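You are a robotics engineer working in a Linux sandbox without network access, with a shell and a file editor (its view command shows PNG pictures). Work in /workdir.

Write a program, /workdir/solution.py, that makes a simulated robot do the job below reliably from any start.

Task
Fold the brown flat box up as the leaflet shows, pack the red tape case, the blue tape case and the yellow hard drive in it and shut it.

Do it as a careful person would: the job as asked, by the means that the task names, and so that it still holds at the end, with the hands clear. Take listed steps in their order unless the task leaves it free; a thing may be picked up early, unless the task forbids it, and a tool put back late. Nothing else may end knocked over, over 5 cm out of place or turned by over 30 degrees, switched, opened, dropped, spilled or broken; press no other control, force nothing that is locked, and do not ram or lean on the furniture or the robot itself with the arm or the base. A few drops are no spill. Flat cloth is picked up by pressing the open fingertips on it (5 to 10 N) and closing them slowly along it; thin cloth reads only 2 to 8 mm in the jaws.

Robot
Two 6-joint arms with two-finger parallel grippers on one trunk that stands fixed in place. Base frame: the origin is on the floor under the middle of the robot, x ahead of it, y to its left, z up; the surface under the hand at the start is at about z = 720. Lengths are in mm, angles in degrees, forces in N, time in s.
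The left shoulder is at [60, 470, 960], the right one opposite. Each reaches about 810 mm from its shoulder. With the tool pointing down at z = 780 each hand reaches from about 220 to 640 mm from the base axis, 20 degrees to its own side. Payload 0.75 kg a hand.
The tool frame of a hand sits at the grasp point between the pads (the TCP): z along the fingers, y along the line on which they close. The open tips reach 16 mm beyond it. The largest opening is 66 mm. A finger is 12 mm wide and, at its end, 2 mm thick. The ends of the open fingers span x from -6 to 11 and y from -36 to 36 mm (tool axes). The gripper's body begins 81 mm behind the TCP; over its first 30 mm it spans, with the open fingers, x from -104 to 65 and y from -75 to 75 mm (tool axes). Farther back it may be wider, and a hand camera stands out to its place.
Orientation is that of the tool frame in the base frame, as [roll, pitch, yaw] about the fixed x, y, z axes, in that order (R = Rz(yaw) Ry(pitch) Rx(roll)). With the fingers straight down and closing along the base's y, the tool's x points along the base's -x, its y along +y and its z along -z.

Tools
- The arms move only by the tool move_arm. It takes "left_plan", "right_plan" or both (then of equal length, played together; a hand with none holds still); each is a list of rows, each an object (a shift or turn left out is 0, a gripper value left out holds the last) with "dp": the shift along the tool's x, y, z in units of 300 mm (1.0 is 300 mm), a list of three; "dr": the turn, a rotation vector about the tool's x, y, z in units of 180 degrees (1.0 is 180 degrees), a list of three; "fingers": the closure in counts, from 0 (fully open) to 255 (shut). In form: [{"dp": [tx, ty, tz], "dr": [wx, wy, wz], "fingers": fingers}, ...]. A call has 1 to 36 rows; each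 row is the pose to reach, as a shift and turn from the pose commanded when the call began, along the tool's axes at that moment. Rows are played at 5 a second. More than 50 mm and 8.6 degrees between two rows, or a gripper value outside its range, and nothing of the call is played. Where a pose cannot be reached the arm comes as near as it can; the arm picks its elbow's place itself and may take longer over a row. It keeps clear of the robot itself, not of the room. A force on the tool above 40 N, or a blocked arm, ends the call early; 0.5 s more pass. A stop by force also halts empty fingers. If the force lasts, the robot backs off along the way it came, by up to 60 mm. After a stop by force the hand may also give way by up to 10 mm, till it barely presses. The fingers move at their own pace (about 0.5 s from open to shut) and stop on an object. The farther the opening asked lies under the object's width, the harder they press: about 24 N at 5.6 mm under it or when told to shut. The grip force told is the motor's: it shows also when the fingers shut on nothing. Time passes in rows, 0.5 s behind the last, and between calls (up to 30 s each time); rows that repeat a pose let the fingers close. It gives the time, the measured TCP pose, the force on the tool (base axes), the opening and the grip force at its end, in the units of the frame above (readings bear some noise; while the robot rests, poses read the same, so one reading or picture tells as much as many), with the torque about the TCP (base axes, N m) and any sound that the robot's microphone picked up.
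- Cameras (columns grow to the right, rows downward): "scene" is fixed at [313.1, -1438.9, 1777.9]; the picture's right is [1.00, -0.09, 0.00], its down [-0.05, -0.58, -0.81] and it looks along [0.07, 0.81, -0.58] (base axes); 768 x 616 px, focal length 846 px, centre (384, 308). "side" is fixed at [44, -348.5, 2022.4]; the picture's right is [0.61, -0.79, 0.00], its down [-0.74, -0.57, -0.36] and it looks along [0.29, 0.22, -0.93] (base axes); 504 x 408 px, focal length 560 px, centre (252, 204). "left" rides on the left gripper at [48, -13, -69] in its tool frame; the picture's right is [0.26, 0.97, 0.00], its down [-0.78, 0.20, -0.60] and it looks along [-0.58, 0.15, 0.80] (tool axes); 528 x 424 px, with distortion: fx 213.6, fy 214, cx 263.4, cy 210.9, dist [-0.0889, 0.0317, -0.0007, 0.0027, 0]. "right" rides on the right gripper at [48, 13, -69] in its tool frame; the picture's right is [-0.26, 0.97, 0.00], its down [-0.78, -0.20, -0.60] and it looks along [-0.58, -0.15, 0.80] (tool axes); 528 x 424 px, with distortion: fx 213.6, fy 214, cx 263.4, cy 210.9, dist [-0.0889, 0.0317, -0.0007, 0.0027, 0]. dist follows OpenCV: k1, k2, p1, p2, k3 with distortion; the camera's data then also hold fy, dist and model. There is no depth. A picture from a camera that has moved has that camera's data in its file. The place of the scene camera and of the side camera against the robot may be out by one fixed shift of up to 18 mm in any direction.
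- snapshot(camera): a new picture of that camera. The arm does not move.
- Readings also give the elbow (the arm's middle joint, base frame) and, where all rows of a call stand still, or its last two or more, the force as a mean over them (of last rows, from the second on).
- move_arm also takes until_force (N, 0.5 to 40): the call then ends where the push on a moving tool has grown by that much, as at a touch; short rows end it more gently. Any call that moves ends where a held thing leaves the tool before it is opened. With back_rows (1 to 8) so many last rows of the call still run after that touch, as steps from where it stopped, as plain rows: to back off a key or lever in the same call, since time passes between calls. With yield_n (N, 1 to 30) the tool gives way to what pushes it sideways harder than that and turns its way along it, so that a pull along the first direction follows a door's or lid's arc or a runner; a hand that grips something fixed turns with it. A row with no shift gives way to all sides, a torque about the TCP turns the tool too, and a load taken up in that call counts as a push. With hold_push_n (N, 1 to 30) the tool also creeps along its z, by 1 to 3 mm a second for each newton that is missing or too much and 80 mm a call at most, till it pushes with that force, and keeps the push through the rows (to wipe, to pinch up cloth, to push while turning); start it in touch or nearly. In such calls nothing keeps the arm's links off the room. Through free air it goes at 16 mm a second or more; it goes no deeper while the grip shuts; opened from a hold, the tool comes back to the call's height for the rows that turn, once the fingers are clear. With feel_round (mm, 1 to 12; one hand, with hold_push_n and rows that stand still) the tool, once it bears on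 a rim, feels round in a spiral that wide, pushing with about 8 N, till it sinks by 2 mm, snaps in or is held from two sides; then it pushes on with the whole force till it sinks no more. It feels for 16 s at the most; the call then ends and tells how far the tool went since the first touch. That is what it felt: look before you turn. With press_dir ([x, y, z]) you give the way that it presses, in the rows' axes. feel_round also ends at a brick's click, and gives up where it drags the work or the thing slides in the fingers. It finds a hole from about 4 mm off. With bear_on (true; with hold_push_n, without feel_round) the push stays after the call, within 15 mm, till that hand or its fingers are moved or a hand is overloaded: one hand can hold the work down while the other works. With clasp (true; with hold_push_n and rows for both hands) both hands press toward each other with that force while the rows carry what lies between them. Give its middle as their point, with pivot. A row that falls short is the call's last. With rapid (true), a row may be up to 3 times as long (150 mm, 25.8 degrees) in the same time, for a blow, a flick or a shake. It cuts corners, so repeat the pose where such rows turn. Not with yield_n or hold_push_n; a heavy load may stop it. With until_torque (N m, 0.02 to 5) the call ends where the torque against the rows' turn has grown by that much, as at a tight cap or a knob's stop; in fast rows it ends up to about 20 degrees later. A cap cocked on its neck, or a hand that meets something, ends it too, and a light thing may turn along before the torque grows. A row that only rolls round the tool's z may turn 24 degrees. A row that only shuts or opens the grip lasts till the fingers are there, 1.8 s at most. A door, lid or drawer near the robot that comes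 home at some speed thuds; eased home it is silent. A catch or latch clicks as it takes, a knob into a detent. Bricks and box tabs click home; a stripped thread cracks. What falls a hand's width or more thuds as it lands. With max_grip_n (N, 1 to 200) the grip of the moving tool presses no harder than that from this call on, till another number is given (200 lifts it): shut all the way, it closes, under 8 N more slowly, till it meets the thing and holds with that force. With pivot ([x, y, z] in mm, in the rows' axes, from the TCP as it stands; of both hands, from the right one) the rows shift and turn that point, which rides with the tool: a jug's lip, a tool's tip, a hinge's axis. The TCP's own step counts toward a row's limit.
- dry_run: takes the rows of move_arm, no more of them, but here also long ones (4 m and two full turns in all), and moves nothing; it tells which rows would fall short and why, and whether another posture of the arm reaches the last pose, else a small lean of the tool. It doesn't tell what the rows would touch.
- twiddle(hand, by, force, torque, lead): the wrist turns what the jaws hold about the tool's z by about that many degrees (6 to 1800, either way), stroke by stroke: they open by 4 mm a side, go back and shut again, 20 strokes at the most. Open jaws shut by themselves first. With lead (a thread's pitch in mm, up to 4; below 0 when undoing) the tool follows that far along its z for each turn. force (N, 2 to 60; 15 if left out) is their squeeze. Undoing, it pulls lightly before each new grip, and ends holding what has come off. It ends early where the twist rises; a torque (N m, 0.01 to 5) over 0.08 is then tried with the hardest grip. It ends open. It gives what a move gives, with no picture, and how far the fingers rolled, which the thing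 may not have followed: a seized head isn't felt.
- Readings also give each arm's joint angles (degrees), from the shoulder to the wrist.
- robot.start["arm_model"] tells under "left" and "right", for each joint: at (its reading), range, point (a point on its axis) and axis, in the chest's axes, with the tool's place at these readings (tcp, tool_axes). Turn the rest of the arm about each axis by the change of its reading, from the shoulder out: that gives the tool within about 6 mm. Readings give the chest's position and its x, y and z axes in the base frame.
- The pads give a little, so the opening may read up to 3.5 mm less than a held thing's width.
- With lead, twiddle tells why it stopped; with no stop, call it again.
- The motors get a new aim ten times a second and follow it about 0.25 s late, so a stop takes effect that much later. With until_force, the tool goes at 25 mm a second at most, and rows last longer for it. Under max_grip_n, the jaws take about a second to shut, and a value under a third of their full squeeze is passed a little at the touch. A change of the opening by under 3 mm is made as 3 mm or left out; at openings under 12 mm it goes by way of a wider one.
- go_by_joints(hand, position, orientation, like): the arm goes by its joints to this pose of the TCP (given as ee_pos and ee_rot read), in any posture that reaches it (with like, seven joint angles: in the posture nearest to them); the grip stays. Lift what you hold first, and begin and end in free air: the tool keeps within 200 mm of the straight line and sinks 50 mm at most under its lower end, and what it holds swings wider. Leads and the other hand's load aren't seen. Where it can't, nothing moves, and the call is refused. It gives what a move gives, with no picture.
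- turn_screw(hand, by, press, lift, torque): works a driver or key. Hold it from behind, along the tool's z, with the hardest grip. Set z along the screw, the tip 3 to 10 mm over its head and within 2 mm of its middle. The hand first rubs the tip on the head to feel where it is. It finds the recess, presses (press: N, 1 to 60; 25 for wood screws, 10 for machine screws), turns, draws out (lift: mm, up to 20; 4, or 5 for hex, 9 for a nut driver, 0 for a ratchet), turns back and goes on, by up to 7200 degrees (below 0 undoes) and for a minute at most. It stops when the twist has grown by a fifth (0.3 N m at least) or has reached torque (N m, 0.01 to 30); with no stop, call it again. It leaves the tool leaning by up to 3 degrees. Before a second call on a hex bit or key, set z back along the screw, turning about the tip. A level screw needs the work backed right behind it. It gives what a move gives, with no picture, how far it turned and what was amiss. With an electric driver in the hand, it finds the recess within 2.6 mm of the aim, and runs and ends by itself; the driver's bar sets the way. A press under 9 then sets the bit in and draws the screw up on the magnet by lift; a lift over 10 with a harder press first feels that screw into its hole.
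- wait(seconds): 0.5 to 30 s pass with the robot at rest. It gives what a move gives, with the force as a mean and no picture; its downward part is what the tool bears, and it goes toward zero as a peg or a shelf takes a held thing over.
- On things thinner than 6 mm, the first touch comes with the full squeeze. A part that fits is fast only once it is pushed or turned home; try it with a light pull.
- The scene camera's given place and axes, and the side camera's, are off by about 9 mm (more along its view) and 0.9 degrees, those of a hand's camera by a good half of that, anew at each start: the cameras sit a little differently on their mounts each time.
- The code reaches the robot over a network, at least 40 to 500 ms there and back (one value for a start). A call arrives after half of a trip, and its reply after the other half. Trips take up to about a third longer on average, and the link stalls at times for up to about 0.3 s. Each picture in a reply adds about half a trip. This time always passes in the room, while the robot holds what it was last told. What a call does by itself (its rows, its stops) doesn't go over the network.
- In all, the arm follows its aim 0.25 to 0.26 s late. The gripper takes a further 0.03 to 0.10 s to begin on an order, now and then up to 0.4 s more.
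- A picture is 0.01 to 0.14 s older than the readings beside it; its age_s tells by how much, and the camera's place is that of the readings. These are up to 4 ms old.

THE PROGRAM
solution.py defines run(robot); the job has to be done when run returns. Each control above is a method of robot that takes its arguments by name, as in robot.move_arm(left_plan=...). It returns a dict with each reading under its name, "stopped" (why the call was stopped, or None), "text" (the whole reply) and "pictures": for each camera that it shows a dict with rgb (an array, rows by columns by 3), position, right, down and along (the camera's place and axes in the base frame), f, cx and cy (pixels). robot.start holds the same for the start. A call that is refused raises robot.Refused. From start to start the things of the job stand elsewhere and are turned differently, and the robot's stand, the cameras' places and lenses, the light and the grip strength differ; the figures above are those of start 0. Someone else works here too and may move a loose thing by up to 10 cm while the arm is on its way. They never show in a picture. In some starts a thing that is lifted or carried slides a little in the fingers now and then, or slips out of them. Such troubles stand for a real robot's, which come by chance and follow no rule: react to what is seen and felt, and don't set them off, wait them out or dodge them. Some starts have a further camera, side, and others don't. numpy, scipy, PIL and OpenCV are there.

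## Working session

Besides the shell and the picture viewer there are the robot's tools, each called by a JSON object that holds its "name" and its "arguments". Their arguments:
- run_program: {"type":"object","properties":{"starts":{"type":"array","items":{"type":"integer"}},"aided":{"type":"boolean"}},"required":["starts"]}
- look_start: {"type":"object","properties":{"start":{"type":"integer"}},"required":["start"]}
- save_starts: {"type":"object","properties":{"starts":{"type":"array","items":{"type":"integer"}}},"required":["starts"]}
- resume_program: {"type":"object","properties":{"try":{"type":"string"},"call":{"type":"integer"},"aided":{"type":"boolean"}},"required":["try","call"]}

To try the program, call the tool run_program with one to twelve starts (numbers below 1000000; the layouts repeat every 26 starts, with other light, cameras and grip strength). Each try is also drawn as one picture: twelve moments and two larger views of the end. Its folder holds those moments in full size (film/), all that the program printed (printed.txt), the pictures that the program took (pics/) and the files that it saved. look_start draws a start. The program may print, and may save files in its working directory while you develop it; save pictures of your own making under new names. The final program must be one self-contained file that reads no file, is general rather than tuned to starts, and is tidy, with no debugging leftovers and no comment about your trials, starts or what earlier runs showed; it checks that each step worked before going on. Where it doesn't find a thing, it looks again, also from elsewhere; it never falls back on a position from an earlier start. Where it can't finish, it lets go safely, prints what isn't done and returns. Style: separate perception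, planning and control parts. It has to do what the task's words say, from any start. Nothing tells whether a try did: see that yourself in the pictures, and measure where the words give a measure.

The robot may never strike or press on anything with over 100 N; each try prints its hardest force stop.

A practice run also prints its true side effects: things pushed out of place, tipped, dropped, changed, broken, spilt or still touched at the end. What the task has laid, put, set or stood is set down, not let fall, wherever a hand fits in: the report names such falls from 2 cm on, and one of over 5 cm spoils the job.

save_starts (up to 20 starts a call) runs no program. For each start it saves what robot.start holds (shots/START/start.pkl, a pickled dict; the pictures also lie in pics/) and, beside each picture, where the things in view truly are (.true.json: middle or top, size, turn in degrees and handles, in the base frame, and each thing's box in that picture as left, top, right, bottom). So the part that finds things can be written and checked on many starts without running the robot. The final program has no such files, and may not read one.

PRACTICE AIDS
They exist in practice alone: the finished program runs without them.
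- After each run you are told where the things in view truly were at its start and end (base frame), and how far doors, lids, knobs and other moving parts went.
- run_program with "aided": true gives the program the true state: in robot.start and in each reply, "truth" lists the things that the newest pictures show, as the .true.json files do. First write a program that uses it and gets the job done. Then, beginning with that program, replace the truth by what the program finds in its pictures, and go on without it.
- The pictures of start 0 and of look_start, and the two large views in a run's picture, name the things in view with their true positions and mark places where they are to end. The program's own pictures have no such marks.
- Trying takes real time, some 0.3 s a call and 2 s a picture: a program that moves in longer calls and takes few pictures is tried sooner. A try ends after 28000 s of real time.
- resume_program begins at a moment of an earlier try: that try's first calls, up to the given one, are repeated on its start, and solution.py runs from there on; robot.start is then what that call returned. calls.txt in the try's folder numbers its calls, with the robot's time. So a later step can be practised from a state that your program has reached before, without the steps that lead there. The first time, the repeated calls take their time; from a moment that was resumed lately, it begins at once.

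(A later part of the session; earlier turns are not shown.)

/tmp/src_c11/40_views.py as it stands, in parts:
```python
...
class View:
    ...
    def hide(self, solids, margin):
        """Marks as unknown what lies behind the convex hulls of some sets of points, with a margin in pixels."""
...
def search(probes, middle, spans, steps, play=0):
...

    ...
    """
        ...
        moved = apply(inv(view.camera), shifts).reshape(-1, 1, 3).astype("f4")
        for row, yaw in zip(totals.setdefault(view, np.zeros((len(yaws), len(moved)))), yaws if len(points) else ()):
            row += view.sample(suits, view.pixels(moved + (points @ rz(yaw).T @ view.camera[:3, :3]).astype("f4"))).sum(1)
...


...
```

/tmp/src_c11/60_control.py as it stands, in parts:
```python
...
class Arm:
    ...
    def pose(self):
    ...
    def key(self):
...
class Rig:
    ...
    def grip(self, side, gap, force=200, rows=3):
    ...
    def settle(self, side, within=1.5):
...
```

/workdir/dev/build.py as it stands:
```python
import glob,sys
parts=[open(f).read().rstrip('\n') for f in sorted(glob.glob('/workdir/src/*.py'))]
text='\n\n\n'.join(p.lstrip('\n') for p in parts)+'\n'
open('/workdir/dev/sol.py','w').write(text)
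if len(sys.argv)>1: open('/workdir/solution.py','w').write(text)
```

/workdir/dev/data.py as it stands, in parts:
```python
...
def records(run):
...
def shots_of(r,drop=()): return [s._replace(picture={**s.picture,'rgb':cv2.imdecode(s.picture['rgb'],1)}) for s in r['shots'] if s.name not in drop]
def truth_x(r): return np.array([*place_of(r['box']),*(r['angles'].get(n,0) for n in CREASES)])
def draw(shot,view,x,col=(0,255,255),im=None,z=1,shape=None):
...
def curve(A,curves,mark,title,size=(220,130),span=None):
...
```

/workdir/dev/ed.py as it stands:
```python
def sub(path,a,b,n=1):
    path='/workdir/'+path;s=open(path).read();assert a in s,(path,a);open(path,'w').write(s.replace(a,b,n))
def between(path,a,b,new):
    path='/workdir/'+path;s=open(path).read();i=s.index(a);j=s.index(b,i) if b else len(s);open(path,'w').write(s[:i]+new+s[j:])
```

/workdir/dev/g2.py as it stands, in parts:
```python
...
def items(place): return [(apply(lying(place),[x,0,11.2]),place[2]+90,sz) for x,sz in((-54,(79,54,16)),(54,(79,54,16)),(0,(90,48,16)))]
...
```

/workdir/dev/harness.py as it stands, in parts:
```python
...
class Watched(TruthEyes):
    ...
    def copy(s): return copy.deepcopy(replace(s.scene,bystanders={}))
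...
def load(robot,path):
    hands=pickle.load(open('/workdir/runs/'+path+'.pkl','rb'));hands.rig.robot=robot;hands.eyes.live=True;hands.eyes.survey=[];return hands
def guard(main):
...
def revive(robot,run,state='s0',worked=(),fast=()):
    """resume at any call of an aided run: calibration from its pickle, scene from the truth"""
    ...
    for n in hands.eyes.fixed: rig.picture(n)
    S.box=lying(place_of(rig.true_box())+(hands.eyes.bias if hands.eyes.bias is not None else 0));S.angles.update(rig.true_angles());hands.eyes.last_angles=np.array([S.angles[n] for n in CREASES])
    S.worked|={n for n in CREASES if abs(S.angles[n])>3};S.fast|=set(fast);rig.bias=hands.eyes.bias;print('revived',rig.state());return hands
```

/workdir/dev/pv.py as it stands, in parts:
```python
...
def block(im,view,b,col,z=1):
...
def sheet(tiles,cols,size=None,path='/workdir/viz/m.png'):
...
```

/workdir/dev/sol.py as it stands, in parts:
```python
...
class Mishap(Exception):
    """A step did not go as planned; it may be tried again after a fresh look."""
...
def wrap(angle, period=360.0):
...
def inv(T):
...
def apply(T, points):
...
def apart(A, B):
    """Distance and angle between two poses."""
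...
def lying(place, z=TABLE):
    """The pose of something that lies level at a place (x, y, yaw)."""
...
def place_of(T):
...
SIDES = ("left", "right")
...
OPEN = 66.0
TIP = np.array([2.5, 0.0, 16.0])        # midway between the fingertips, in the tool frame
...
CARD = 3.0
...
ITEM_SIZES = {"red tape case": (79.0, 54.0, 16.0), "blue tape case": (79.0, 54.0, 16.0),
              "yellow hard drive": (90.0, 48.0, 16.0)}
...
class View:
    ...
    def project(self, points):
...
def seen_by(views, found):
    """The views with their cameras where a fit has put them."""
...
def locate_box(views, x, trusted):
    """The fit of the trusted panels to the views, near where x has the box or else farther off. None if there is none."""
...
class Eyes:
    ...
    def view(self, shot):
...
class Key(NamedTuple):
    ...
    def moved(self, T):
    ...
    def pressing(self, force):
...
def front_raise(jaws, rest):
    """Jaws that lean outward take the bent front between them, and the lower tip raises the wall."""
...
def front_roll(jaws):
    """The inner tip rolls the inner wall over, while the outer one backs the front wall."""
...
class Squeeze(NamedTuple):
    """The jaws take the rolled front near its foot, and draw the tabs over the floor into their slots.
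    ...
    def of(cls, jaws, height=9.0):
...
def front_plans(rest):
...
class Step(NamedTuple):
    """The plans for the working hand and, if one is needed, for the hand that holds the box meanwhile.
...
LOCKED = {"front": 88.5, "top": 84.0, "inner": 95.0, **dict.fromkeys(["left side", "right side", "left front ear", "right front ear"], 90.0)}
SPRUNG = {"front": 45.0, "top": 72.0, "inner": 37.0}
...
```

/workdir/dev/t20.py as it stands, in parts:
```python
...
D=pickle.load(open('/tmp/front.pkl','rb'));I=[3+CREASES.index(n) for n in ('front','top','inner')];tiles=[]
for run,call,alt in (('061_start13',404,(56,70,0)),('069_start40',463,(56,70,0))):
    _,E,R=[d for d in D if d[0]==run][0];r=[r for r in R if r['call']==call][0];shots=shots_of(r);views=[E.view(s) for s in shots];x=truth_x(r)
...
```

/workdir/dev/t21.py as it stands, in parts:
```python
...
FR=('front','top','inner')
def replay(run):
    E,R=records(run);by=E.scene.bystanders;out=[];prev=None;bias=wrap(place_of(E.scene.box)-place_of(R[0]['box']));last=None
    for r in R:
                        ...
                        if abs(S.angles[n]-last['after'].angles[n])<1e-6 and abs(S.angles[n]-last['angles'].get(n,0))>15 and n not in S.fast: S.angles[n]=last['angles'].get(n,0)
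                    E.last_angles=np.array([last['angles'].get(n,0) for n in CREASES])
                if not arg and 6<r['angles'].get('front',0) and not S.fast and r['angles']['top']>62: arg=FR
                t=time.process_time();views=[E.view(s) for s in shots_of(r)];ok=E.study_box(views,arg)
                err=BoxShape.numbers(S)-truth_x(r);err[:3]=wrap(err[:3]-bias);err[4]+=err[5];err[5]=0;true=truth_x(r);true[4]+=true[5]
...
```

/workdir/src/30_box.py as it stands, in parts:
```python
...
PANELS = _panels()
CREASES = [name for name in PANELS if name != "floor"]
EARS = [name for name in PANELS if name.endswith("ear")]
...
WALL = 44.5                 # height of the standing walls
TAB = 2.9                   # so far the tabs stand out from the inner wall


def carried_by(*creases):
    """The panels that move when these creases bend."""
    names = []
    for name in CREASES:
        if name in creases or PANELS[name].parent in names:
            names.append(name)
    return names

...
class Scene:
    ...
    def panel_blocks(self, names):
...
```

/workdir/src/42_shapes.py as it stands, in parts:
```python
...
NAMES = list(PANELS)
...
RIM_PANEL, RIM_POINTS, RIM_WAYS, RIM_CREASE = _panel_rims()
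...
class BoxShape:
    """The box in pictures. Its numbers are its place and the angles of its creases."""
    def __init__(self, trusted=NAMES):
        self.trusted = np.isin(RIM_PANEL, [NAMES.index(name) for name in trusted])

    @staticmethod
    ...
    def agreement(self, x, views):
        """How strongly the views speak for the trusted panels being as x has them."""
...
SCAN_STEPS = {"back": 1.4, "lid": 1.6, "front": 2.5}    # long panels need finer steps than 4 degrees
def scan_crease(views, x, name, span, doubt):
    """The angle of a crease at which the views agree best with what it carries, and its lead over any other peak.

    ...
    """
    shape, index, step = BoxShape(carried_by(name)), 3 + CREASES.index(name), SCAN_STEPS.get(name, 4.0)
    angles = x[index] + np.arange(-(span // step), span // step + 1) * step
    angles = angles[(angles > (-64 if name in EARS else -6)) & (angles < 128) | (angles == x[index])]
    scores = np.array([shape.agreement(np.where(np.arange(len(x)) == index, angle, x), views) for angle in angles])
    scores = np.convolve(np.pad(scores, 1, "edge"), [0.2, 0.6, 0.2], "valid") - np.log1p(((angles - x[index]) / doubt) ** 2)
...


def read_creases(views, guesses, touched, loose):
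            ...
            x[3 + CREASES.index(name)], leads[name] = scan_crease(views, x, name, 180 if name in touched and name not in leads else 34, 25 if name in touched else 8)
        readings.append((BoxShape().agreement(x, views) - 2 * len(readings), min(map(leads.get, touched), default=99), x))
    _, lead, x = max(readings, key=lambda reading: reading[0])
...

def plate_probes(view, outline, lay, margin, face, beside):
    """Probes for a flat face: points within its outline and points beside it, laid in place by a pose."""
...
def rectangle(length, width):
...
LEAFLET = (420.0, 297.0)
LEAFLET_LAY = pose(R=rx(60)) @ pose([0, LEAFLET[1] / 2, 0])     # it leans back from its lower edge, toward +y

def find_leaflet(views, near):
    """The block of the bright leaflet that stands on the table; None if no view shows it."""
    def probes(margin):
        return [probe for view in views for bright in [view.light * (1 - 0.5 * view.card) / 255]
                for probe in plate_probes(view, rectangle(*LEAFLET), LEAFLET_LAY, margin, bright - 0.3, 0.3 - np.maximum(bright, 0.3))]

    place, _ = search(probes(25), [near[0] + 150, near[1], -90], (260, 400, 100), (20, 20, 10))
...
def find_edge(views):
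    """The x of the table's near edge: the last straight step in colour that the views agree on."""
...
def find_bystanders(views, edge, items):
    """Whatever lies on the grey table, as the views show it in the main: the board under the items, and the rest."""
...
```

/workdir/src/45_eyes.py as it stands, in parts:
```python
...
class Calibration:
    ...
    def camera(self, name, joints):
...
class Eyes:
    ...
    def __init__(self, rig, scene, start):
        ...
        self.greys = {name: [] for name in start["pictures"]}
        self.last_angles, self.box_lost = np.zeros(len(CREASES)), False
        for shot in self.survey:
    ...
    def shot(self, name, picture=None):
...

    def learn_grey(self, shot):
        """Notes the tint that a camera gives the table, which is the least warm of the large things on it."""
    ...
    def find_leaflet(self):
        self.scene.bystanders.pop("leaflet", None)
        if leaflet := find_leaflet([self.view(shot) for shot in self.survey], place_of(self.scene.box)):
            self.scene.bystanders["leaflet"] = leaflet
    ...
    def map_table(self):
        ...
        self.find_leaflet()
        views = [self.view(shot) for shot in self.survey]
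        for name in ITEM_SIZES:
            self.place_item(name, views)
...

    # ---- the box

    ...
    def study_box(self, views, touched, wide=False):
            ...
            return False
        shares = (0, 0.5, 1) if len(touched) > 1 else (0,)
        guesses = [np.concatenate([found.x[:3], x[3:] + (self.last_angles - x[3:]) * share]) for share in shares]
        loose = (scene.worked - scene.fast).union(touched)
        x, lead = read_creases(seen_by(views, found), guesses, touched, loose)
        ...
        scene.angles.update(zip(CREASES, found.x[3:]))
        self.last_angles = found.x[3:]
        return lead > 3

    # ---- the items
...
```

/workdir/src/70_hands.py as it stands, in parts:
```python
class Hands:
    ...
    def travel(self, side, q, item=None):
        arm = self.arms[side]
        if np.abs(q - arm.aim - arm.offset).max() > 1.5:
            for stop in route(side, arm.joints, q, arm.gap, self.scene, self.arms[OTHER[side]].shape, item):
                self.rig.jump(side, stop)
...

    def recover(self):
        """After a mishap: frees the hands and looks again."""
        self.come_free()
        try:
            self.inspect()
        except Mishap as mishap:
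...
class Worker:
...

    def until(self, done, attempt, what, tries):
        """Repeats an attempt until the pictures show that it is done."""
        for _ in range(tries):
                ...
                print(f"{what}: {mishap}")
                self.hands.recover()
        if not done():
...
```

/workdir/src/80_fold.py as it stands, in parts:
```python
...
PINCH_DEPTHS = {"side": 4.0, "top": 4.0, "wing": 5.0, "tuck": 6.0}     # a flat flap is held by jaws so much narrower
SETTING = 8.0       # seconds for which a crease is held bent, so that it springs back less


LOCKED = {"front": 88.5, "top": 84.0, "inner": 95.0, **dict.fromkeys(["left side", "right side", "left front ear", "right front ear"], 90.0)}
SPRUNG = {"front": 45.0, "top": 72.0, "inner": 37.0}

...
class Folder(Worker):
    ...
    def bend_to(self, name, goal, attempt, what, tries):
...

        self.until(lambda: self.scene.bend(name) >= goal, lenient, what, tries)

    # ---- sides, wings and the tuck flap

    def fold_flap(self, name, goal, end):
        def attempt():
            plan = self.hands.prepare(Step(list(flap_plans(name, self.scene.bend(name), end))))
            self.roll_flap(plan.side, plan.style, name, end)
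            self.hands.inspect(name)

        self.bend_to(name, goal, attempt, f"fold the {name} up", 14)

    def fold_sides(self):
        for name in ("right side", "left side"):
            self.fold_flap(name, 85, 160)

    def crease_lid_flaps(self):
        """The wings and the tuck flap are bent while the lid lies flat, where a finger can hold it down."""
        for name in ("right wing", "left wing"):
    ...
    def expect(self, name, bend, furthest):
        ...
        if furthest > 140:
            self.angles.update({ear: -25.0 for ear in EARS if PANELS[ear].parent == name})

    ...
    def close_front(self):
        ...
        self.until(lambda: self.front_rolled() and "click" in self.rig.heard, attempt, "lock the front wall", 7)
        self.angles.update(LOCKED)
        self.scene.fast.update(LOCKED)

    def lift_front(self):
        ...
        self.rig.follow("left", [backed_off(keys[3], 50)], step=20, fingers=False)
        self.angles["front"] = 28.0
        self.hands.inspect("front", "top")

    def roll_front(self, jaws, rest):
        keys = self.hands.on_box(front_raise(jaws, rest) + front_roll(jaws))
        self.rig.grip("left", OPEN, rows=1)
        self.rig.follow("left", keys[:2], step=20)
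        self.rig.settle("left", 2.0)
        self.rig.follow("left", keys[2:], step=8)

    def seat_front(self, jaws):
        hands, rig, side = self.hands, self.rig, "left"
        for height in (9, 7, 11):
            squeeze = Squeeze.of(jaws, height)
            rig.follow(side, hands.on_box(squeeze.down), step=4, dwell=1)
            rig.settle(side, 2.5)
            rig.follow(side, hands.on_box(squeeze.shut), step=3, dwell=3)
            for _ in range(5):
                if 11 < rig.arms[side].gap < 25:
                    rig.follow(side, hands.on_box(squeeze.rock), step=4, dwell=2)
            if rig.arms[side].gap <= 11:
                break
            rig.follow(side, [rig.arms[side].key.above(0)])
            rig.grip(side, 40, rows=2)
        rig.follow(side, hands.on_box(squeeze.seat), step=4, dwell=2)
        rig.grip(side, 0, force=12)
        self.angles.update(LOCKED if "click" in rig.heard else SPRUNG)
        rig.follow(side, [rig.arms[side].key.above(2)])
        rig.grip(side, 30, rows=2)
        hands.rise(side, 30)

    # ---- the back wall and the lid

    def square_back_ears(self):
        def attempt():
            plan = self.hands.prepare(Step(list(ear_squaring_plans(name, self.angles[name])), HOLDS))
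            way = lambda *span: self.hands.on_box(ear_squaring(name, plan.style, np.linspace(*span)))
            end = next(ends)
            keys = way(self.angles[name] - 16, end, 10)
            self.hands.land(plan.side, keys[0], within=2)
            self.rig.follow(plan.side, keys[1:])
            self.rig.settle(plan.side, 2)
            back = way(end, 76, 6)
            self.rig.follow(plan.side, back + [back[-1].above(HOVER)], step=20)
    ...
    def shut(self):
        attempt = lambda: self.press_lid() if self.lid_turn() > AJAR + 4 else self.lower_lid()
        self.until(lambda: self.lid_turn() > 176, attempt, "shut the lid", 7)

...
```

```bash
cd /workdir/dev; export OMP_NUM_THREADS=1 OPENBLAS_NUM_THREADS=1; rm -rf /tmp/src_c12; cp -r ../src /tmp/src_c12; cat > /tmp/e1.py <<'E'
from ed import *
sub('src/30_box.py','''TAB = 2.9                   # so far the tabs stand out from the inner wall
''','''TAB = 2.9                   # so far the tabs stand out from the inner wall
FRONT = ("front", "top", "inner")
FRONT_RESTS = [(89, 80, 98), (50, 68, 45), (34, 68, 2), (14, 68, 2)]    # locked, and sprung open in three ways


def can_rest(angles):
    """Whether the front can rest like this: it stays upright only when it is rolled right over."""
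    front, top, inner = (angles[name] for name in FRONT)
    return top < 92 and (front < 56 and top + inner < 135 or 83 < front < 94 and 155 < top + inner < 186)
''')
sub('src/42_shapes.py','''        self.trusted = np.isin(RIM_PANEL, [NAMES.index(name) for name in trusted])
''','''        hinged = np.array([PANELS[name].parent in ("", *trusted) for name in NAMES])
        self.trusted = np.isin(RIM_PANEL, [NAMES.index(name) for name in trusted]) & hinged[RIM_CREASE]
''')
sub('src/42_shapes.py','''    angles = angles[(angles > (-64 if name in EARS else -6)) & (angles < 128) | (angles == x[index])]
''','''    possible = [(-64 if name in EARS else -6) < angle < 128 and (name not in FRONT or can_rest({**dict(zip(CREASES, x[3:])), name: angle}))
                for angle in angles]
    angles = angles[possible | (angles == x[index])]
''')
sub('src/42_shapes.py','''readings.append((BoxShape().agreement(x, views) - 2 * len(readings)''','''readings.append((BoxShape(carried_by(*touched)).agreement(x, views) - 2 * len(readings)''')
sub('src/45_eyes.py','''        shares = (0, 0.5, 1) if len(touched) > 1 else (0,)
        guesses = [np.concatenate([found.x[:3], x[3:] + (self.last_angles - x[3:]) * share]) for share in shares]
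''','''        guesses = [np.array([*found.x[:3], *angles.values()]) for angles in self.likely_angles(touched)]
''')
sub('src/45_eyes.py','''        self.last_angles = found.x[3:]
        return lead > 3
''','''        self.last_angles = dict(scene.angles)
        return lead > 3

    def likely_angles(self, touched):
        """How the creases may rest after some were worked on: as expected, as before, or in between."""
        expected = self.scene.angles
        if touched == FRONT:
            return [expected] + [{**expected, **dict(zip(FRONT, rest))} for rest in FRONT_RESTS]
        return [{name: angle + (self.last_angles[name] - angle) * share for name, angle in expected.items()}
                for share in ((0, 0.5, 1) if len(touched) > 1 else (0,))]
''')
sub('src/45_eyes.py','self.last_angles, self.box_lost = np.zeros(len(CREASES)), False','self.last_angles, self.box_lost = dict(scene.angles), False')
sub('dev/t21.py',"E.last_angles=np.array([last['angles'].get(n,0) for n in CREASES])","E.last_angles={n:last['angles'].get(n,0) for n in CREASES}")
sub('dev/t21.py',"by=E.scene.bystanders;","by=E.scene.bystanders;E.last_angles=dict.fromkeys(CREASES,0.);")
sub('dev/harness.py',"hands.eyes.last_angles=np.array([S.angles[n] for n in CREASES])","hands.eyes.last_angles=dict(S.angles)")
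sub('dev/harness.py',"hands.eyes.survey=[];return hands","hands.eyes.survey=[];hands.eyes.last_angles=dict(hands.scene.angles);return hands")
E
PYTHONPATH=.:$PYTHONPATH python3 /tmp/e1.py; python3 build.py; time python3 t21.py v
```

```text
351 ok 341 cpu 0.6
fr 0.1+-14.4; to -1.4+-19.9; in 0.0+-0.0; ba 0.0+-1.1; li -0.1+-2.2; tu -0.3+-15.3; rs -1.7+-1.1; rfe 0.9+-0.5; rbe -1.1+-2.3; rw -1.6+-1.9; ls -2.0+-4.9; lfe -1.0+-3.1; lbe -0.4+-1.4; lw -0.2+-2.8; 
bad 24 gross touched 10
061/0 437 lescsi *fr=52+43 *to=108+74 rfe=87-15 | 061/0 526 riscsi rfe=87+14 | 061/0 1008 riscsi *tu=84-24 | 061/13 404 lescsi *fr=33+58 *to=74+106 | 061/22 404 lescsi rfe=87-17 lfe=84-15 | 061/9 483 lescsi rfe=90-17 | 061/9 893 riscsi *tu=84-68 | 069/28 166 riscsi *ls=95+21 lfe=-43+42 | 069/28 255 NO riscsi *lfe=72+10 | 069/28 404 lescsi ls=80+19 | 069/28 441 leriscsi lfe=90-17 | 069/39 405 lescsi rfe=90-19 | 069/40 136 riscsi lfe=-36+37 | 069/40 251 NO riscsi *lfe=-36+38 | 069/40 463 riscsi *fr=38+46 *to=74+106 | 069/40 493 riscsi *fr=38+46 *to=74+106 | 069/40 518 lescsi rfe=77+19 lfe=79+16 | 069/40 933 riscsi *tu=82-22 | 069/45 170 riscsi lfe=-39+39 | 069/45 877 riscsi *tu=84-22 rbe=89-18 | 069/50 175 NO riscsi *rbe=77-9 | 069/51 137 riscsi lfe=-42+42 | 069/51 429 lescsi rfe=90-19 | 069/51 811 leriscsi *tu=84-23
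real	1m54.210s
user	3m38.832s
sys	0m1.080s
```

```bash
cd /workdir/dev; export OMP_NUM_THREADS=1 OPENBLAS_NUM_THREADS=1; cat > /tmp/e1.py <<'E'
from ed import *
sub('src/42_shapes.py','''readings.append((BoxShape(carried_by(*touched)).agreement(x, views) - 2 * len(readings)''','''readings.append((BoxShape(CREASES).agreement(x, views) - 2 * len(readings)''')
E
PYTHONPATH=.:$PYTHONPATH python3 /tmp/e1.py; python3 build.py; time python3 t21.py v front
```

```text
55 ok 54 cpu 1.1
fr 0.1+-11.7; to 1.4+-24.3; in 0.0+-0.0; ; ; ; ; ; ; ; ; ; ; ; 
bad 11 gross touched 3
061/0 437 lescsi *fr=52+43 *to=108+74 rfe=87-15 | 061/0 526 riscsi rfe=87+14 | 061/22 404 lescsi rfe=87-17 lfe=84-15 | 061/9 483 lescsi rfe=90-17 | 069/28 404 lescsi ls=80+19 | 069/28 441 leriscsi lfe=90-17 | 069/39 405 lescsi rfe=90-19 | 069/40 463 riscsi *fr=38+46 *to=74+106 | 069/40 493 riscsi *fr=38+46 *to=74+106 | 069/40 518 lescsi rfe=77+19 lfe=79+16 | 069/51 429 lescsi rfe=90-19
real	0m30.887s
user	0m58.914s
sys	0m0.799s
```

```bash
cd /workdir/dev; export OMP_NUM_THREADS=1 OPENBLAS_NUM_THREADS=1; cat > t22.py <<'E'
from data import *
tiles=[];A=np.arange(-62,30,4.)
for run,call,n in (('069_start40',136,'left front ear'),('069_start40',251,'left front ear'),('069_start51',137,'left front ear'),('069_start45',170,'left front ear')):
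    E,R=records(run);r=[r for r in R if r['call']==call][0];shots=shots_of(r);views=[E.view(s) for s in shots];x=truth_x(r)
    x[:3]+=wrap(place_of(E.scene.box)-place_of(R[0]['box']));f=locate_box(views,x,NAMES);views=seen_by(views,f);x[:3]=f.x[:3];i=3+CREASES.index(n)
    at=lambda a:np.where(np.arange(len(x))==i,a,x);sh=BoxShape([n])
    for t,shape in (('own',sh),('whole',BoxShape(CREASES))):
        c={v.name:np.array([shape.agreement(at(a),[v]) for a in A]) for v in views};c['sum']=sum(c.values());tiles.append(curve(A,c,x[i],t,(260,220)))
    for s,v in [(s,v) for s,v in zip(shots,views)][:3]:
        z=2 if v.name in SIDES else 4;im=draw(s,v,x,(0,255,0),z=z,shape=sh);im=draw(s,v,at(0),(255,0,255),im=im,z=z,shape=sh);c=(v.project(apply(lying(x[:3]),[-110,-95,20]))*z).astype(int)
        im=np.pad(im,((900,900),(900,900),(0,0)));tiles.append(im[c[1]+790:c[1]+1010,c[0]+770:c[0]+1030])
sheet(tiles,5)
E
python3 t22.py
```

```text
(no output)
```

View /workdir/viz/m.png

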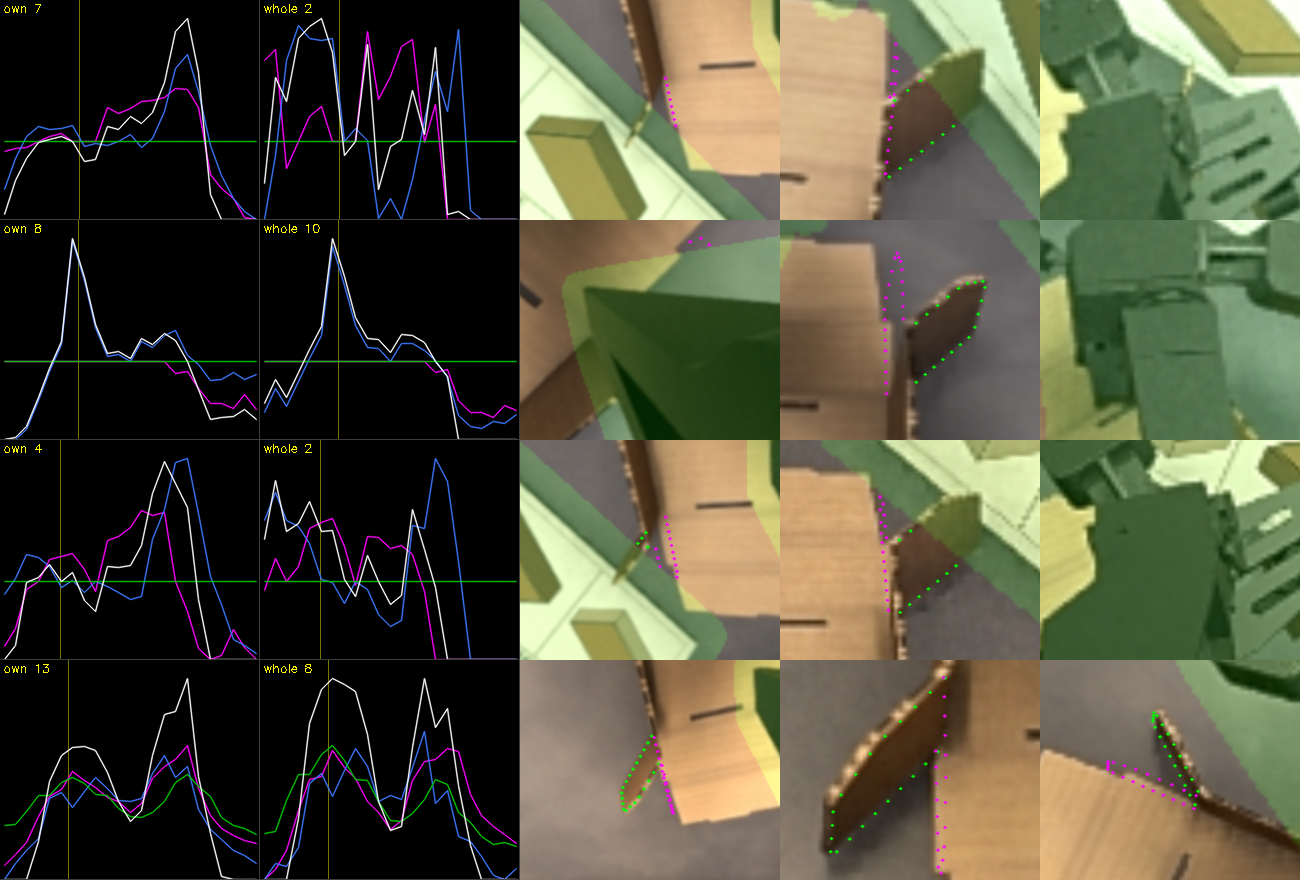

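```bash
cd /workdir/dev; export OMP_NUM_THREADS=1 OPENBLAS_NUM_THREADS=1; cat > /tmp/e1.py <<'E'
from ed import *
sub('src/42_shapes.py','''    shape, index, step = BoxShape(carried_by(name)), 3 + CREASES.index(name), SCAN_STEPS.get(name, 4.0)
''','''    shape, index, step = BoxShape(CREASES), 3 + CREASES.index(name), SCAN_STEPS.get(name, 4.0)
''')
sub('src/42_shapes.py','''(-64 if name in EARS else -6) < angle < 128 and''','''(-64 if name in EARS else -6) < angle < (112 if name == "inner" else 104) and''')
sub('src/30_box.py','''FRONT_RESTS = [(89, 80, 98), (50, 68, 45), (34, 68, 2), (14, 68, 2)]    # locked, and sprung open in three ways''','''FRONT_RESTS = [(50, 68, 45), (34, 68, 2), (14, 68, 2)]      # their angles when the front has sprung open''')
sub('dev/t21.py',"t=time.process_time();views","""if arg==FR and r['angles']['front']<80 and S.angles['front']>80 and r['call'] not in (471,): S.angles.update(SPRUNG)
                if arg==FR and r['angles']['front']>80: S.angles.update(LOCKED)
                t=time.process_time();views""")
E
PYTHONPATH=.:$PYTHONPATH python3 /tmp/e1.py; python3 build.py; time python3 t21.py v
```

```text
351 ok 345 cpu 1.4
fr -0.1+-6.8; to -1.7+-6.6; in 0.0+-0.0; ba 0.1+-1.1; li -0.1+-1.6; tu 0.1+-13.6; rs -1.7+-1.1; rfe 0.9+-0.7; rbe -0.9+-2.3; rw -1.6+-1.9; ls -2.0+-2.8; lfe -1.0+-2.8; lbe -0.4+-1.2; lw -0.6+-2.7; 
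bad 18 gross touched 8
061/0 437 lescsi rfe=87-15 | 061/0 526 riscsi rfe=87+14 | 061/0 1008 riscsi *tu=84-31 | 061/22 404 lescsi rfe=87-17 lfe=84-15 | 061/22 840 leriscsi *tu=84-20 | 061/9 893 riscsi *tu=84-52 | 069/28 255 NO riscsi *lfe=72+10 | 069/28 404 lescsi ls=80+19 | 069/39 836 leriscsi *tu=84-21 | 069/40 463 riscsi *fr=38-42 *to=74+52 | 069/40 493 NO riscsi *fr=38-44 *to=74+53 | 069/40 518 lescsi rfe=77+19 | 069/40 933 riscsi *tu=82-23 | 069/45 408 lescsi *fr=30-11 *to=61+10 | 069/45 877 riscsi *tu=84-19 | 069/50 175 NO riscsi *rbe=77-9 | 069/50 811 leriscsi *tu=84-21 | 069/51 811 NO leriscsi *tu=84-23
real	4m13.597s
user	8m0.066s
sys	0m0.999s
```

```bash
cd /workdir/dev; export OMP_NUM_THREADS=1 OPENBLAS_NUM_THREADS=1; cat > /tmp/e1.py <<'E'
from ed import *
sub('src/42_shapes.py','''    """The angle of a crease at which the views agree best with what it carries, and its lead over any other peak.''','''    """The angle of a crease at which the views agree best with the box, and its lead over any other peak.''')
sub('src/40_views.py','''totals.setdefault(view, np.zeros''','''totals.setdefault(view.camera.tobytes(), np.zeros''')
sub('src/42_shapes.py','''def find_leaflet(views, near):
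    """The block of the bright leaflet that stands on the table; None if no view shows it."""
    def probes(margin):
        return [probe for view in views for bright in [view.light * (1 - 0.5 * view.card) / 255]
                for probe in plate_probes(view, rectangle(*LEAFLET), LEAFLET_LAY, margin, bright - 0.3, 0.3 - np.maximum(bright, 0.3))]
''','''def find_leaflet(make_views, near):
    """The block of the bright leaflet that stands on the table; None if no view shows it."""
    def probes(margin):
        for view in make_views():
            bright = view.light * (1 - 0.5 * view.card) / 255 - 0.3
            yield from plate_probes(view, rectangle(*LEAFLET), LEAFLET_LAY, margin, bright, -np.maximum(bright, 0))
''')
sub('src/45_eyes.py','''find_leaflet([self.view(shot) for shot in self.survey], place_of(self.scene.box)):''','''find_leaflet(self.survey_views, place_of(self.scene.box)):''')
sub('src/45_eyes.py','''    def learn_grey(self, shot):''','''    def survey_views(self, hidden=()):
        """The views of the look round, without some panels. They come one at a time, as they fill much memory."""
        for view in map(self.view, self.survey):
            if hidden:
                view.hide([block.corners for block in self.scene.panel_blocks(hidden)], 4)
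            yield view

    def learn_grey(self, shot):''')
between('src/45_eyes.py','''        views = [self.view(shot) for shot in self.survey]
        for name in ITEM_SIZES:''','''    # ---- the box''','''        colourful = lambda view: sum((colour * view.known).sum() ** 0.5 for colour in view.colours.values())
        views = heapq.nlargest(5, (view for view in self.survey_views() if view.name in SIDES), key=colourful)
        views += map(self.view, {shot.name: shot for shot in self.survey if shot.name in self.fixed}.values())
        for name in ITEM_SIZES:
            self.place_item(name, views)
        self.scene.edge = find_edge(self.survey_views(PANELS))
        self.scene.bystanders.update(find_bystanders(self.survey_views(PANELS), self.scene.edge, self.scene.items.values()))

''')
E
PYTHONPATH=.:$PYTHONPATH python3 /tmp/e1.py; python3 build.py; sed -n '/def map_table/,/def check_box/p' ../src/45_eyes.py; cat > t23.py <<'E'
"""map_table again from the saved surveys"""
from data import *
import resource
def one(run):
    H=pickle.load(open(f'/workdir/runs/{run}/s0.pkl','rb'));E=H.eyes;E.__class__=Eyes;S=E.scene;old=copy.deepcopy(S);S.items.clear();S.bystanders.clear();t=time.process_time();E.map_table();k=H.rig.known
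    d=lambda n:np.round(apart(S.bystanders[n].pose,old.bystanders[n].pose),1) if n in S.bystanders and n in old.bystanders else (n in S.bystanders)
    return '%s cpu %.0f MB %d edge %s leaf %s board %s items %s'%(run,time.process_time()-t,resource.getrusage(0).ru_maxrss/1e3,S.edge-getattr(old,'edge',0),d('leaflet'),d('board'),' '.join(str(np.r_[T[:3,3]+[0,0,8]-k[n]['centre'],wrap(place_of(T)[2]-k[n]['yaw'],180)].round().astype(int)) for n,T in S.items.items()))
for l in mp.Pool(2).map(one,['069_start%d'%n for n in (28,39,40,45,50,51)]+['061_start%d'%n for n in (0,2,9,19)],1): print(l)
E
time python3 t23.py; grep -h "box err" ../runs/069*/printed.txt | cut -c1-200
```

```text
    def map_table(self):
        """Places the leaflet, the items and the other things from all the pictures of the look round."""
        self.survey = [shot for shot in self.survey if self.calibration.count(shot.name)]
        self.find_leaflet()
        colourful = lambda view: sum((colour * view.known).sum() ** 0.5 for colour in view.colours.values())
        views = heapq.nlargest(5, (view for view in self.survey_views() if view.name in SIDES), key=colourful)
        views += map(self.view, {shot.name: shot for shot in self.survey if shot.name in self.fixed}.values())
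        for name in ITEM_SIZES:
            self.place_item(name, views)
        self.scene.edge = find_edge(self.survey_views(PANELS))
        self.scene.bystanders.update(find_bystanders(self.survey_views(PANELS), self.scene.edge, self.scene.items.values()))

    # ---- the box

    def check_box(self, views):
069_start28 cpu 9 MB 307 edge 0.0 leaf [0. 0.] board [0. 0.] items [ 1 -4  0  0] [ 0 -3  0  0] [ 0 -2  0  0]
069_start39 cpu 9 MB 308 edge 0.0 leaf [0. 0.] board [0. 0.] items [-5  4  0  1] [-6  2  0  0] [-7  4  0  0]
069_start40 cpu 9 MB 316 edge 0.0 leaf [0. 0.] board [0. 0.] items [-3 -2  0  0] [-3 -3  0 -1] [-3 -3  0  0]
069_start45 cpu 8 MB 313 edge 0.0 leaf [0. 0.] board [0. 0.] items [-6 -1  0  0] [-5  0  0  0] [-5 -1  0  0]
069_start50 cpu 8 MB 319 edge 0.0 leaf [0. 0.] board [0. 0.] items [-6  0  0  0] [-5 -1  0  0] [-5 -2  0  0]
069_start51 cpu 9 MB 318 edge 0.0 leaf [0. 0.] board [0. 0.] items [-6  2  0  1] [-5  2  0  0] [-5  1  0  0]
061_start0 cpu 9 MB 319 edge 8.0 leaf [0. 0.] board True items [-1 -1  3 -1] [-3 -3  0 -1] [ 0  0 -3  0]
061_start2 cpu 8 MB 319 edge 56.0 leaf [0. 0.] board True items [-1 -6  0 -1] [-1 -3  0  0] [-1 -2  0  0]
061_start9 cpu 9 MB 322 edge 0.0 leaf [0. 0.] board True items [-3 -1  0  0] [-3  0  0  0] [-2 -1  0  0]
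061_start19 cpu 9 MB 319 edge 53.0 leaf [0. 0.] board True items [-5 -2  0  0] [-5 -1  0  0] [-5 -1  0  0]
edge 246.0 board [271. 155.] [-2. -1.] box err [-3.  -1.8 -0.6] items [ 0.9 -4.5 -0.1 -0.2] [-0.1 -2.8  0.  -0. ] [-0.5 -2.1 -0.3 -0.3]
edge 198.0 board [281. 151.] [-1.  5.] box err [-2.3  3.7  0.6] items [-5.4  3.4  0.   0.7] [-5.8  1.4 -0.   0.7] [-7.   2.5 -0.   0.4]
edge 190.0 board [152. 273.] [-4. -2.] box err [-3.4 -1.2 -0.2] items [-3.6 -3.   0.  -0.5] [-2.8 -3.9 -0.1 -0.2] [-5.8 -4.   0.  -0.7]
edge 243.0 board [149. 269.] [-5. -1.] box err [-5.9  0.  -0.2] items [-6.1 -0.9  0.1 -0. ] [-5.5 -0.1  0.1  0.2] [-5.2 -0.9 -0.2  0.1]
edge 190.0 board [152. 275.] [-6.  1.] box err [-4.1  0.3  0. ] items [-6.5 -1.9  0.1  0.2] [-4.8 -1.3  1.   0.6] [-4.5 -2.  -0.2  0.1]
edge 195.0 board [150. 268.] [-7.  4.] box err [-3.3  4.4  0.4] items [-6.5  2.3  0.1  0.8] [-6.5  0.8  0.1  0.5] [-5.5  0.4 -0.1  0.6]
real	0m45.126s
user	1m25.833s
sys	0m1.108s
```

```bash
cd /workdir/dev; export OMP_NUM_THREADS=1 OPENBLAS_NUM_THREADS=1; cat > /tmp/e1.py <<'E'
from ed import *
sub('src/70_hands.py','''    def recover(self):
        """After a mishap: frees the hands and looks again."""
        self.come_free()
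        try:
            self.inspect()''','''    def recover(self, touched):
        """After a mishap: frees the hands and looks again."""
        self.come_free()
        try:
            self.inspect(*touched)''')
sub('src/70_hands.py','''    def until(self, done, attempt, what, tries):
        """Repeats an attempt until the pictures show that it is done."""''','''    def until(self, done, attempt, what, tries, touched=()):
        """Repeats an attempt, which may touch some creases, until the pictures show that it is done."""''')
sub('src/70_hands.py','self.hands.recover()','self.hands.recover(touched)')
sub('src/80_fold.py','''lenient, what, tries)

    # ---- sides''','''lenient, what, tries, FRONT if name == "front" else (name,))

    # ---- sides''')
sub('src/80_fold.py','''LOCKED = {"front": 88.5, "top": 84.0, "inner": 95.0,''','''LOCKED = {"front": 89.0, "top": 81.0, "inner": 97.0,''')
sub('src/80_fold.py','''SPRUNG = {"front": 45.0, "top": 72.0, "inner": 37.0}''','''SPRUNG = dict(zip(FRONT, FRONT_RESTS[0]))''')
sub('src/80_fold.py','{ear: -25.0 for','{ear: -35.0 for')
between('src/80_fold.py','''        def attempt():
            if self.front_rolled():''','''        self.angles.update(LOCKED)
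        self.scene.fast''','''        def attempt():
            if self.angles["front"] < 16:
                self.fold_flap("top", 56, 122)
                self.bend_to("front", 16, self.lift_front, "lift the front wall", 5)
            rest = min(self.angles["front"], SPRUNG["front"])
            jaws = self.hands.prepare(Step(list(front_plans(rest)), REAR_HOLDS)).style
            self.roll_front(jaws, rest)
            self.seat_front(jaws)
            self.hands.inspect(*FRONT)

        self.rig.heard = ""
        self.until(lambda: self.front_rolled() and "click" in self.rig.heard, attempt, "lock the front wall", 7, FRONT)
''')
sub('src/80_fold.py','''        self.angles["front"] = 28.0
''','''        self.angles.update(front=28.0, top=min(self.angles["top"], 62))
''')
between('src/80_fold.py','''    def roll_front(self, jaws, rest):''','''    # ---- the back wall and the lid''','''    def roll_front(self, jaws, rest):
        """The wall has to stand upright while the inner wall is bent. So the hand aims farther in by as much as it lags."""
        rig, arm, crease = self.rig, self.rig.arms["left"], self.scene.box @ jaws.crease
        raising, rolling = self.hands.on_box(front_raise(jaws, rest)), self.hands.on_box(front_roll(jaws))
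        lag = lambda: apply(inv(crease) @ arm.pose, TIP + [0, jaws.flip * arm.gap / 2, 0])[0] - CARD / 2
        follow = lambda keys: rig.follow("left", [key.moved(pose(-crease[:3, 0] * lead)) for key in keys], step=8)
        rig.grip("left", OPEN, rows=1)
        rig.follow("left", raising[:2], step=20)
        rig.settle("left", 2.0)
        self.angles.update(SPRUNG)
        lead = 0.0
        for keys in (raising[2:], rolling[:2], rolling[2:]):
            follow(keys)
            last = np.inf
            while 3 < lag() < last - 0.7 and lead < MOST_LEAD:
                last, lead = lag(), min(lead + lag(), MOST_LEAD)
                follow(keys[-1:])
            lead += min(lag() + 1, 0)
            if lag() > 9:
                raise Mishap("the front wall does not stand up")

    def seat_front(self, jaws):
        """The tabs drop into their slots under the press, or as the jaws ease. These open before the hand stops
        pressing, or it would lever the box up."""
        rig, arm = self.rig, self.rig.arms["left"]
        follow = lambda keys, **options: rig.follow("left", self.hands.on_box(keys), **options)
        for height in (9, 7, 11, 8):
            squeeze = Squeeze.of(jaws, height)
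            follow(squeeze.down, step=4, dwell=1)
            rig.settle("left", 2.5)
            follow(squeeze.shut, step=3, dwell=3)
            for _ in range(5):
                if 11 < arm.gap < 25:
                    follow(squeeze.rock, step=4, dwell=2)
            if arm.gap < 14:
                self.angles.update(LOCKED)
                follow(squeeze.seat, step=4, dwell=2)
                rig.grip("left", 0, force=12)
            else:
                follow([squeeze.seat[0].pressing(4)])
            rig.grip("left", max(arm.gap + 8, 22))
            if "click" in rig.heard:
                break
        self.hands.rise("left", 30)

''')
sub('src/80_fold.py','''SETTING = 8.0 ''','''MOST_LEAD = 22.0    # so far a hand may aim beyond the front wall
SETTING = 8.0 ''')
sub('src/80_fold.py','attempt, "shut the lid", 7)','attempt, "shut the lid", 7, ("back", "lid", "tuck"))')
sub('src/60_control.py','''        arm = self.arms[side]
        for _ in range(3):
            if np.linalg.norm(arm.miss) > within:''','''        """Takes out the error that friction leaves. A larger one means that something is in the way."""
        arm = self.arms[side]
        for _ in range(3):
            if within < np.linalg.norm(arm.miss) < 16:''')
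E
PYTHONPATH=.:$PYTHONPATH python3 /tmp/e1.py; python3 build.py; cd ..; cat > solution.py <<'E'
import sys; sys.path.insert(0,'/workdir/dev')
from harness import *
@guard
def run(robot):
    hands=revive(robot,'069_start40','s2');rig=hands.rig;F=Folder(hands);S=hands.scene
    S.angles.update(front=25.,top=63.,inner=0.);rig.verbose=70;rig.other=True
    F.close_front()
E
```

```text
(no output)
```

{"name": "resume_program", "arguments": {"try": "069_start40", "call": 431, "aided": true}}

```text
start 40: the program ran to its end; ended at 998 s after 132 calls; force stops 0; side effects: none; picture: runs/071_start40/film.png
truly, at the start (base frame, mm): brown flat box middle [405.0, -250.0, 721.0], turned 150.0 degrees; red tape case middle [459.0, 49.0, 740.0], turned -118.0 degrees; brown flat box inside top [404.0, -251.0, 723.0], turned 150.0 degrees; blue tape case middle [384.0, 89.0, 740.0], turned -118.0 degrees; yellow hard drive middle [309.0, 129.0, 740.0], turned -118.0 degrees; small work board middle [384.0, 89.0, 726.0], turned -118.0 degrees; brown flat box right side middle [299.0, -188.0, 721.0], turned to 0.0 degrees (shut 90.0, open 0.0); brown flat box right front ear middle [349.0, -101.0, 721.0], turned to -0.0 degrees (shut 90.0, open 0.0); brown flat box right back ear middle [250.0, -272.0, 721.0], turned to 0.0 degrees (shut 90.0, open 0.0); brown flat box front wall middle [454.0, -165.0, 721.0], turned to -0.0 degrees (shut 90.0, open 0.0); brown flat box wall top middle [467.0, -144.0, 721.0], turned to -0.0 degrees (shut 90.0, open 0.0); brown flat box inner wall middle [479.0, -123.0, 721.0], turned to 0.0 degrees (shut 90.0, open 0.0); brown flat box back wall middle [355.0, -335.0, 721.0], turned to -0.0 degrees (shut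 90.0, open 0.0); brown flat box right lid wing middle [209.0, -361.0, 721.0], turned to 0.0 degrees (shut 90.0, open 0.0); brown flat box left side middle [511.0, -312.0, 721.0], turned to 0.0 degrees (shut 90.0, open 0.0); brown flat box lid middle [309.0, -415.0, 721.0], turned to 0.0 degrees (shut 90.0, open 0.0)
truly, at the end (base frame, mm): brown flat box middle [324.0, -154.0, 721.0], turned 144.0 degrees; red tape case middle [459.0, 49.0, 740.0], turned -118.0 degrees; brown flat box inside top [323.0, -155.0, 723.0], turned 144.0 degrees; blue tape case middle [384.0, 89.0, 740.0], turned -118.0 degrees; yellow hard drive middle [309.0, 129.0, 740.0], turned -118.0 degrees; brown flat box left side middle [407.0, -213.0, 743.0], turned to 90.0 degrees (shut 90.0, open 0.0); brown flat box wall top middle [367.0, -94.0, 765.0], turned to 82.4 degrees (shut 90.0, open 0.0); brown flat box left back ear middle [341.0, -264.0, 743.0], turned to 75.5 degrees (shut 90.0, open 0.0); brown flat box left front ear middle [428.0, -138.0, 743.0], turned to 89.5 degrees (shut 90.0, open 0.0); brown flat box inner wall middle [365.0, -97.0, 744.0], turned to 96.6 degrees (shut 90.0, open 0.0); brown flat box front wall middle [369.0, -92.0, 743.0], turned to 89.4 degrees (shut 90.0, open 0.0); brown flat box back wall middle [267.0, -234.0, 722.0], turned to 0.0 degrees (shut 90.0, open 0.0); brown flat box right back ear middle [216.0, -172.0, 743.0], turned to 79.0 degrees (shut 90.0, open 0.0); brown flat box right side middle [242.0, -95.0, 743.0], turned to 90.0 degrees (shut 90.0, open 0.0); brown flat box lid middle [213.0, -310.0, 722.0], turned to -0.0 degrees (shut 90.0, open 0.0); brown flat box left lid wing middle [303.0, -378.0, 722.0], turned to 0.1 degrees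 (shut 90.0, open 0.0)
truly, parts that move: brown flat box right side turns from 90 (shut) to 0 (open) degrees: 0 at the start, 0 to 91.5 on the way, 90 at the end; brown flat box right front ear turns from 90 (shut) to 0 (open) degrees: -0 at the start, -0 to 90.9 on the way, 89.5 at the end; brown flat box right back ear turns from 90 (shut) to 0 (open) degrees: 0 at the start, 0 to 79.1 on the way, 79 at the end; brown flat box front wall turns from 90 (shut) to 0 (open) degrees: -0 at the start, -0 to 90.5 on the way, 89.4 at the end; brown flat box wall top turns from 90 (shut) to 0 (open) degrees: -0 at the start, -0 to 106.7 on the way, 82.4 at the end; brown flat box inner wall turns from 90 (shut) to 0 (open) degrees: 0 at the start, 0 to 109 on the way, 96.6 at the end; brown flat box back wall turns from 90 (shut) to 0 (open) degrees: -0 at the start, -0.5 to 0.5 on the way, 0 at the end; brown flat box right lid wing turns from 90 (shut) to 0 (open) degrees: 0 at the start, 0 to 0.1 on the way, 0.1 at the end
```

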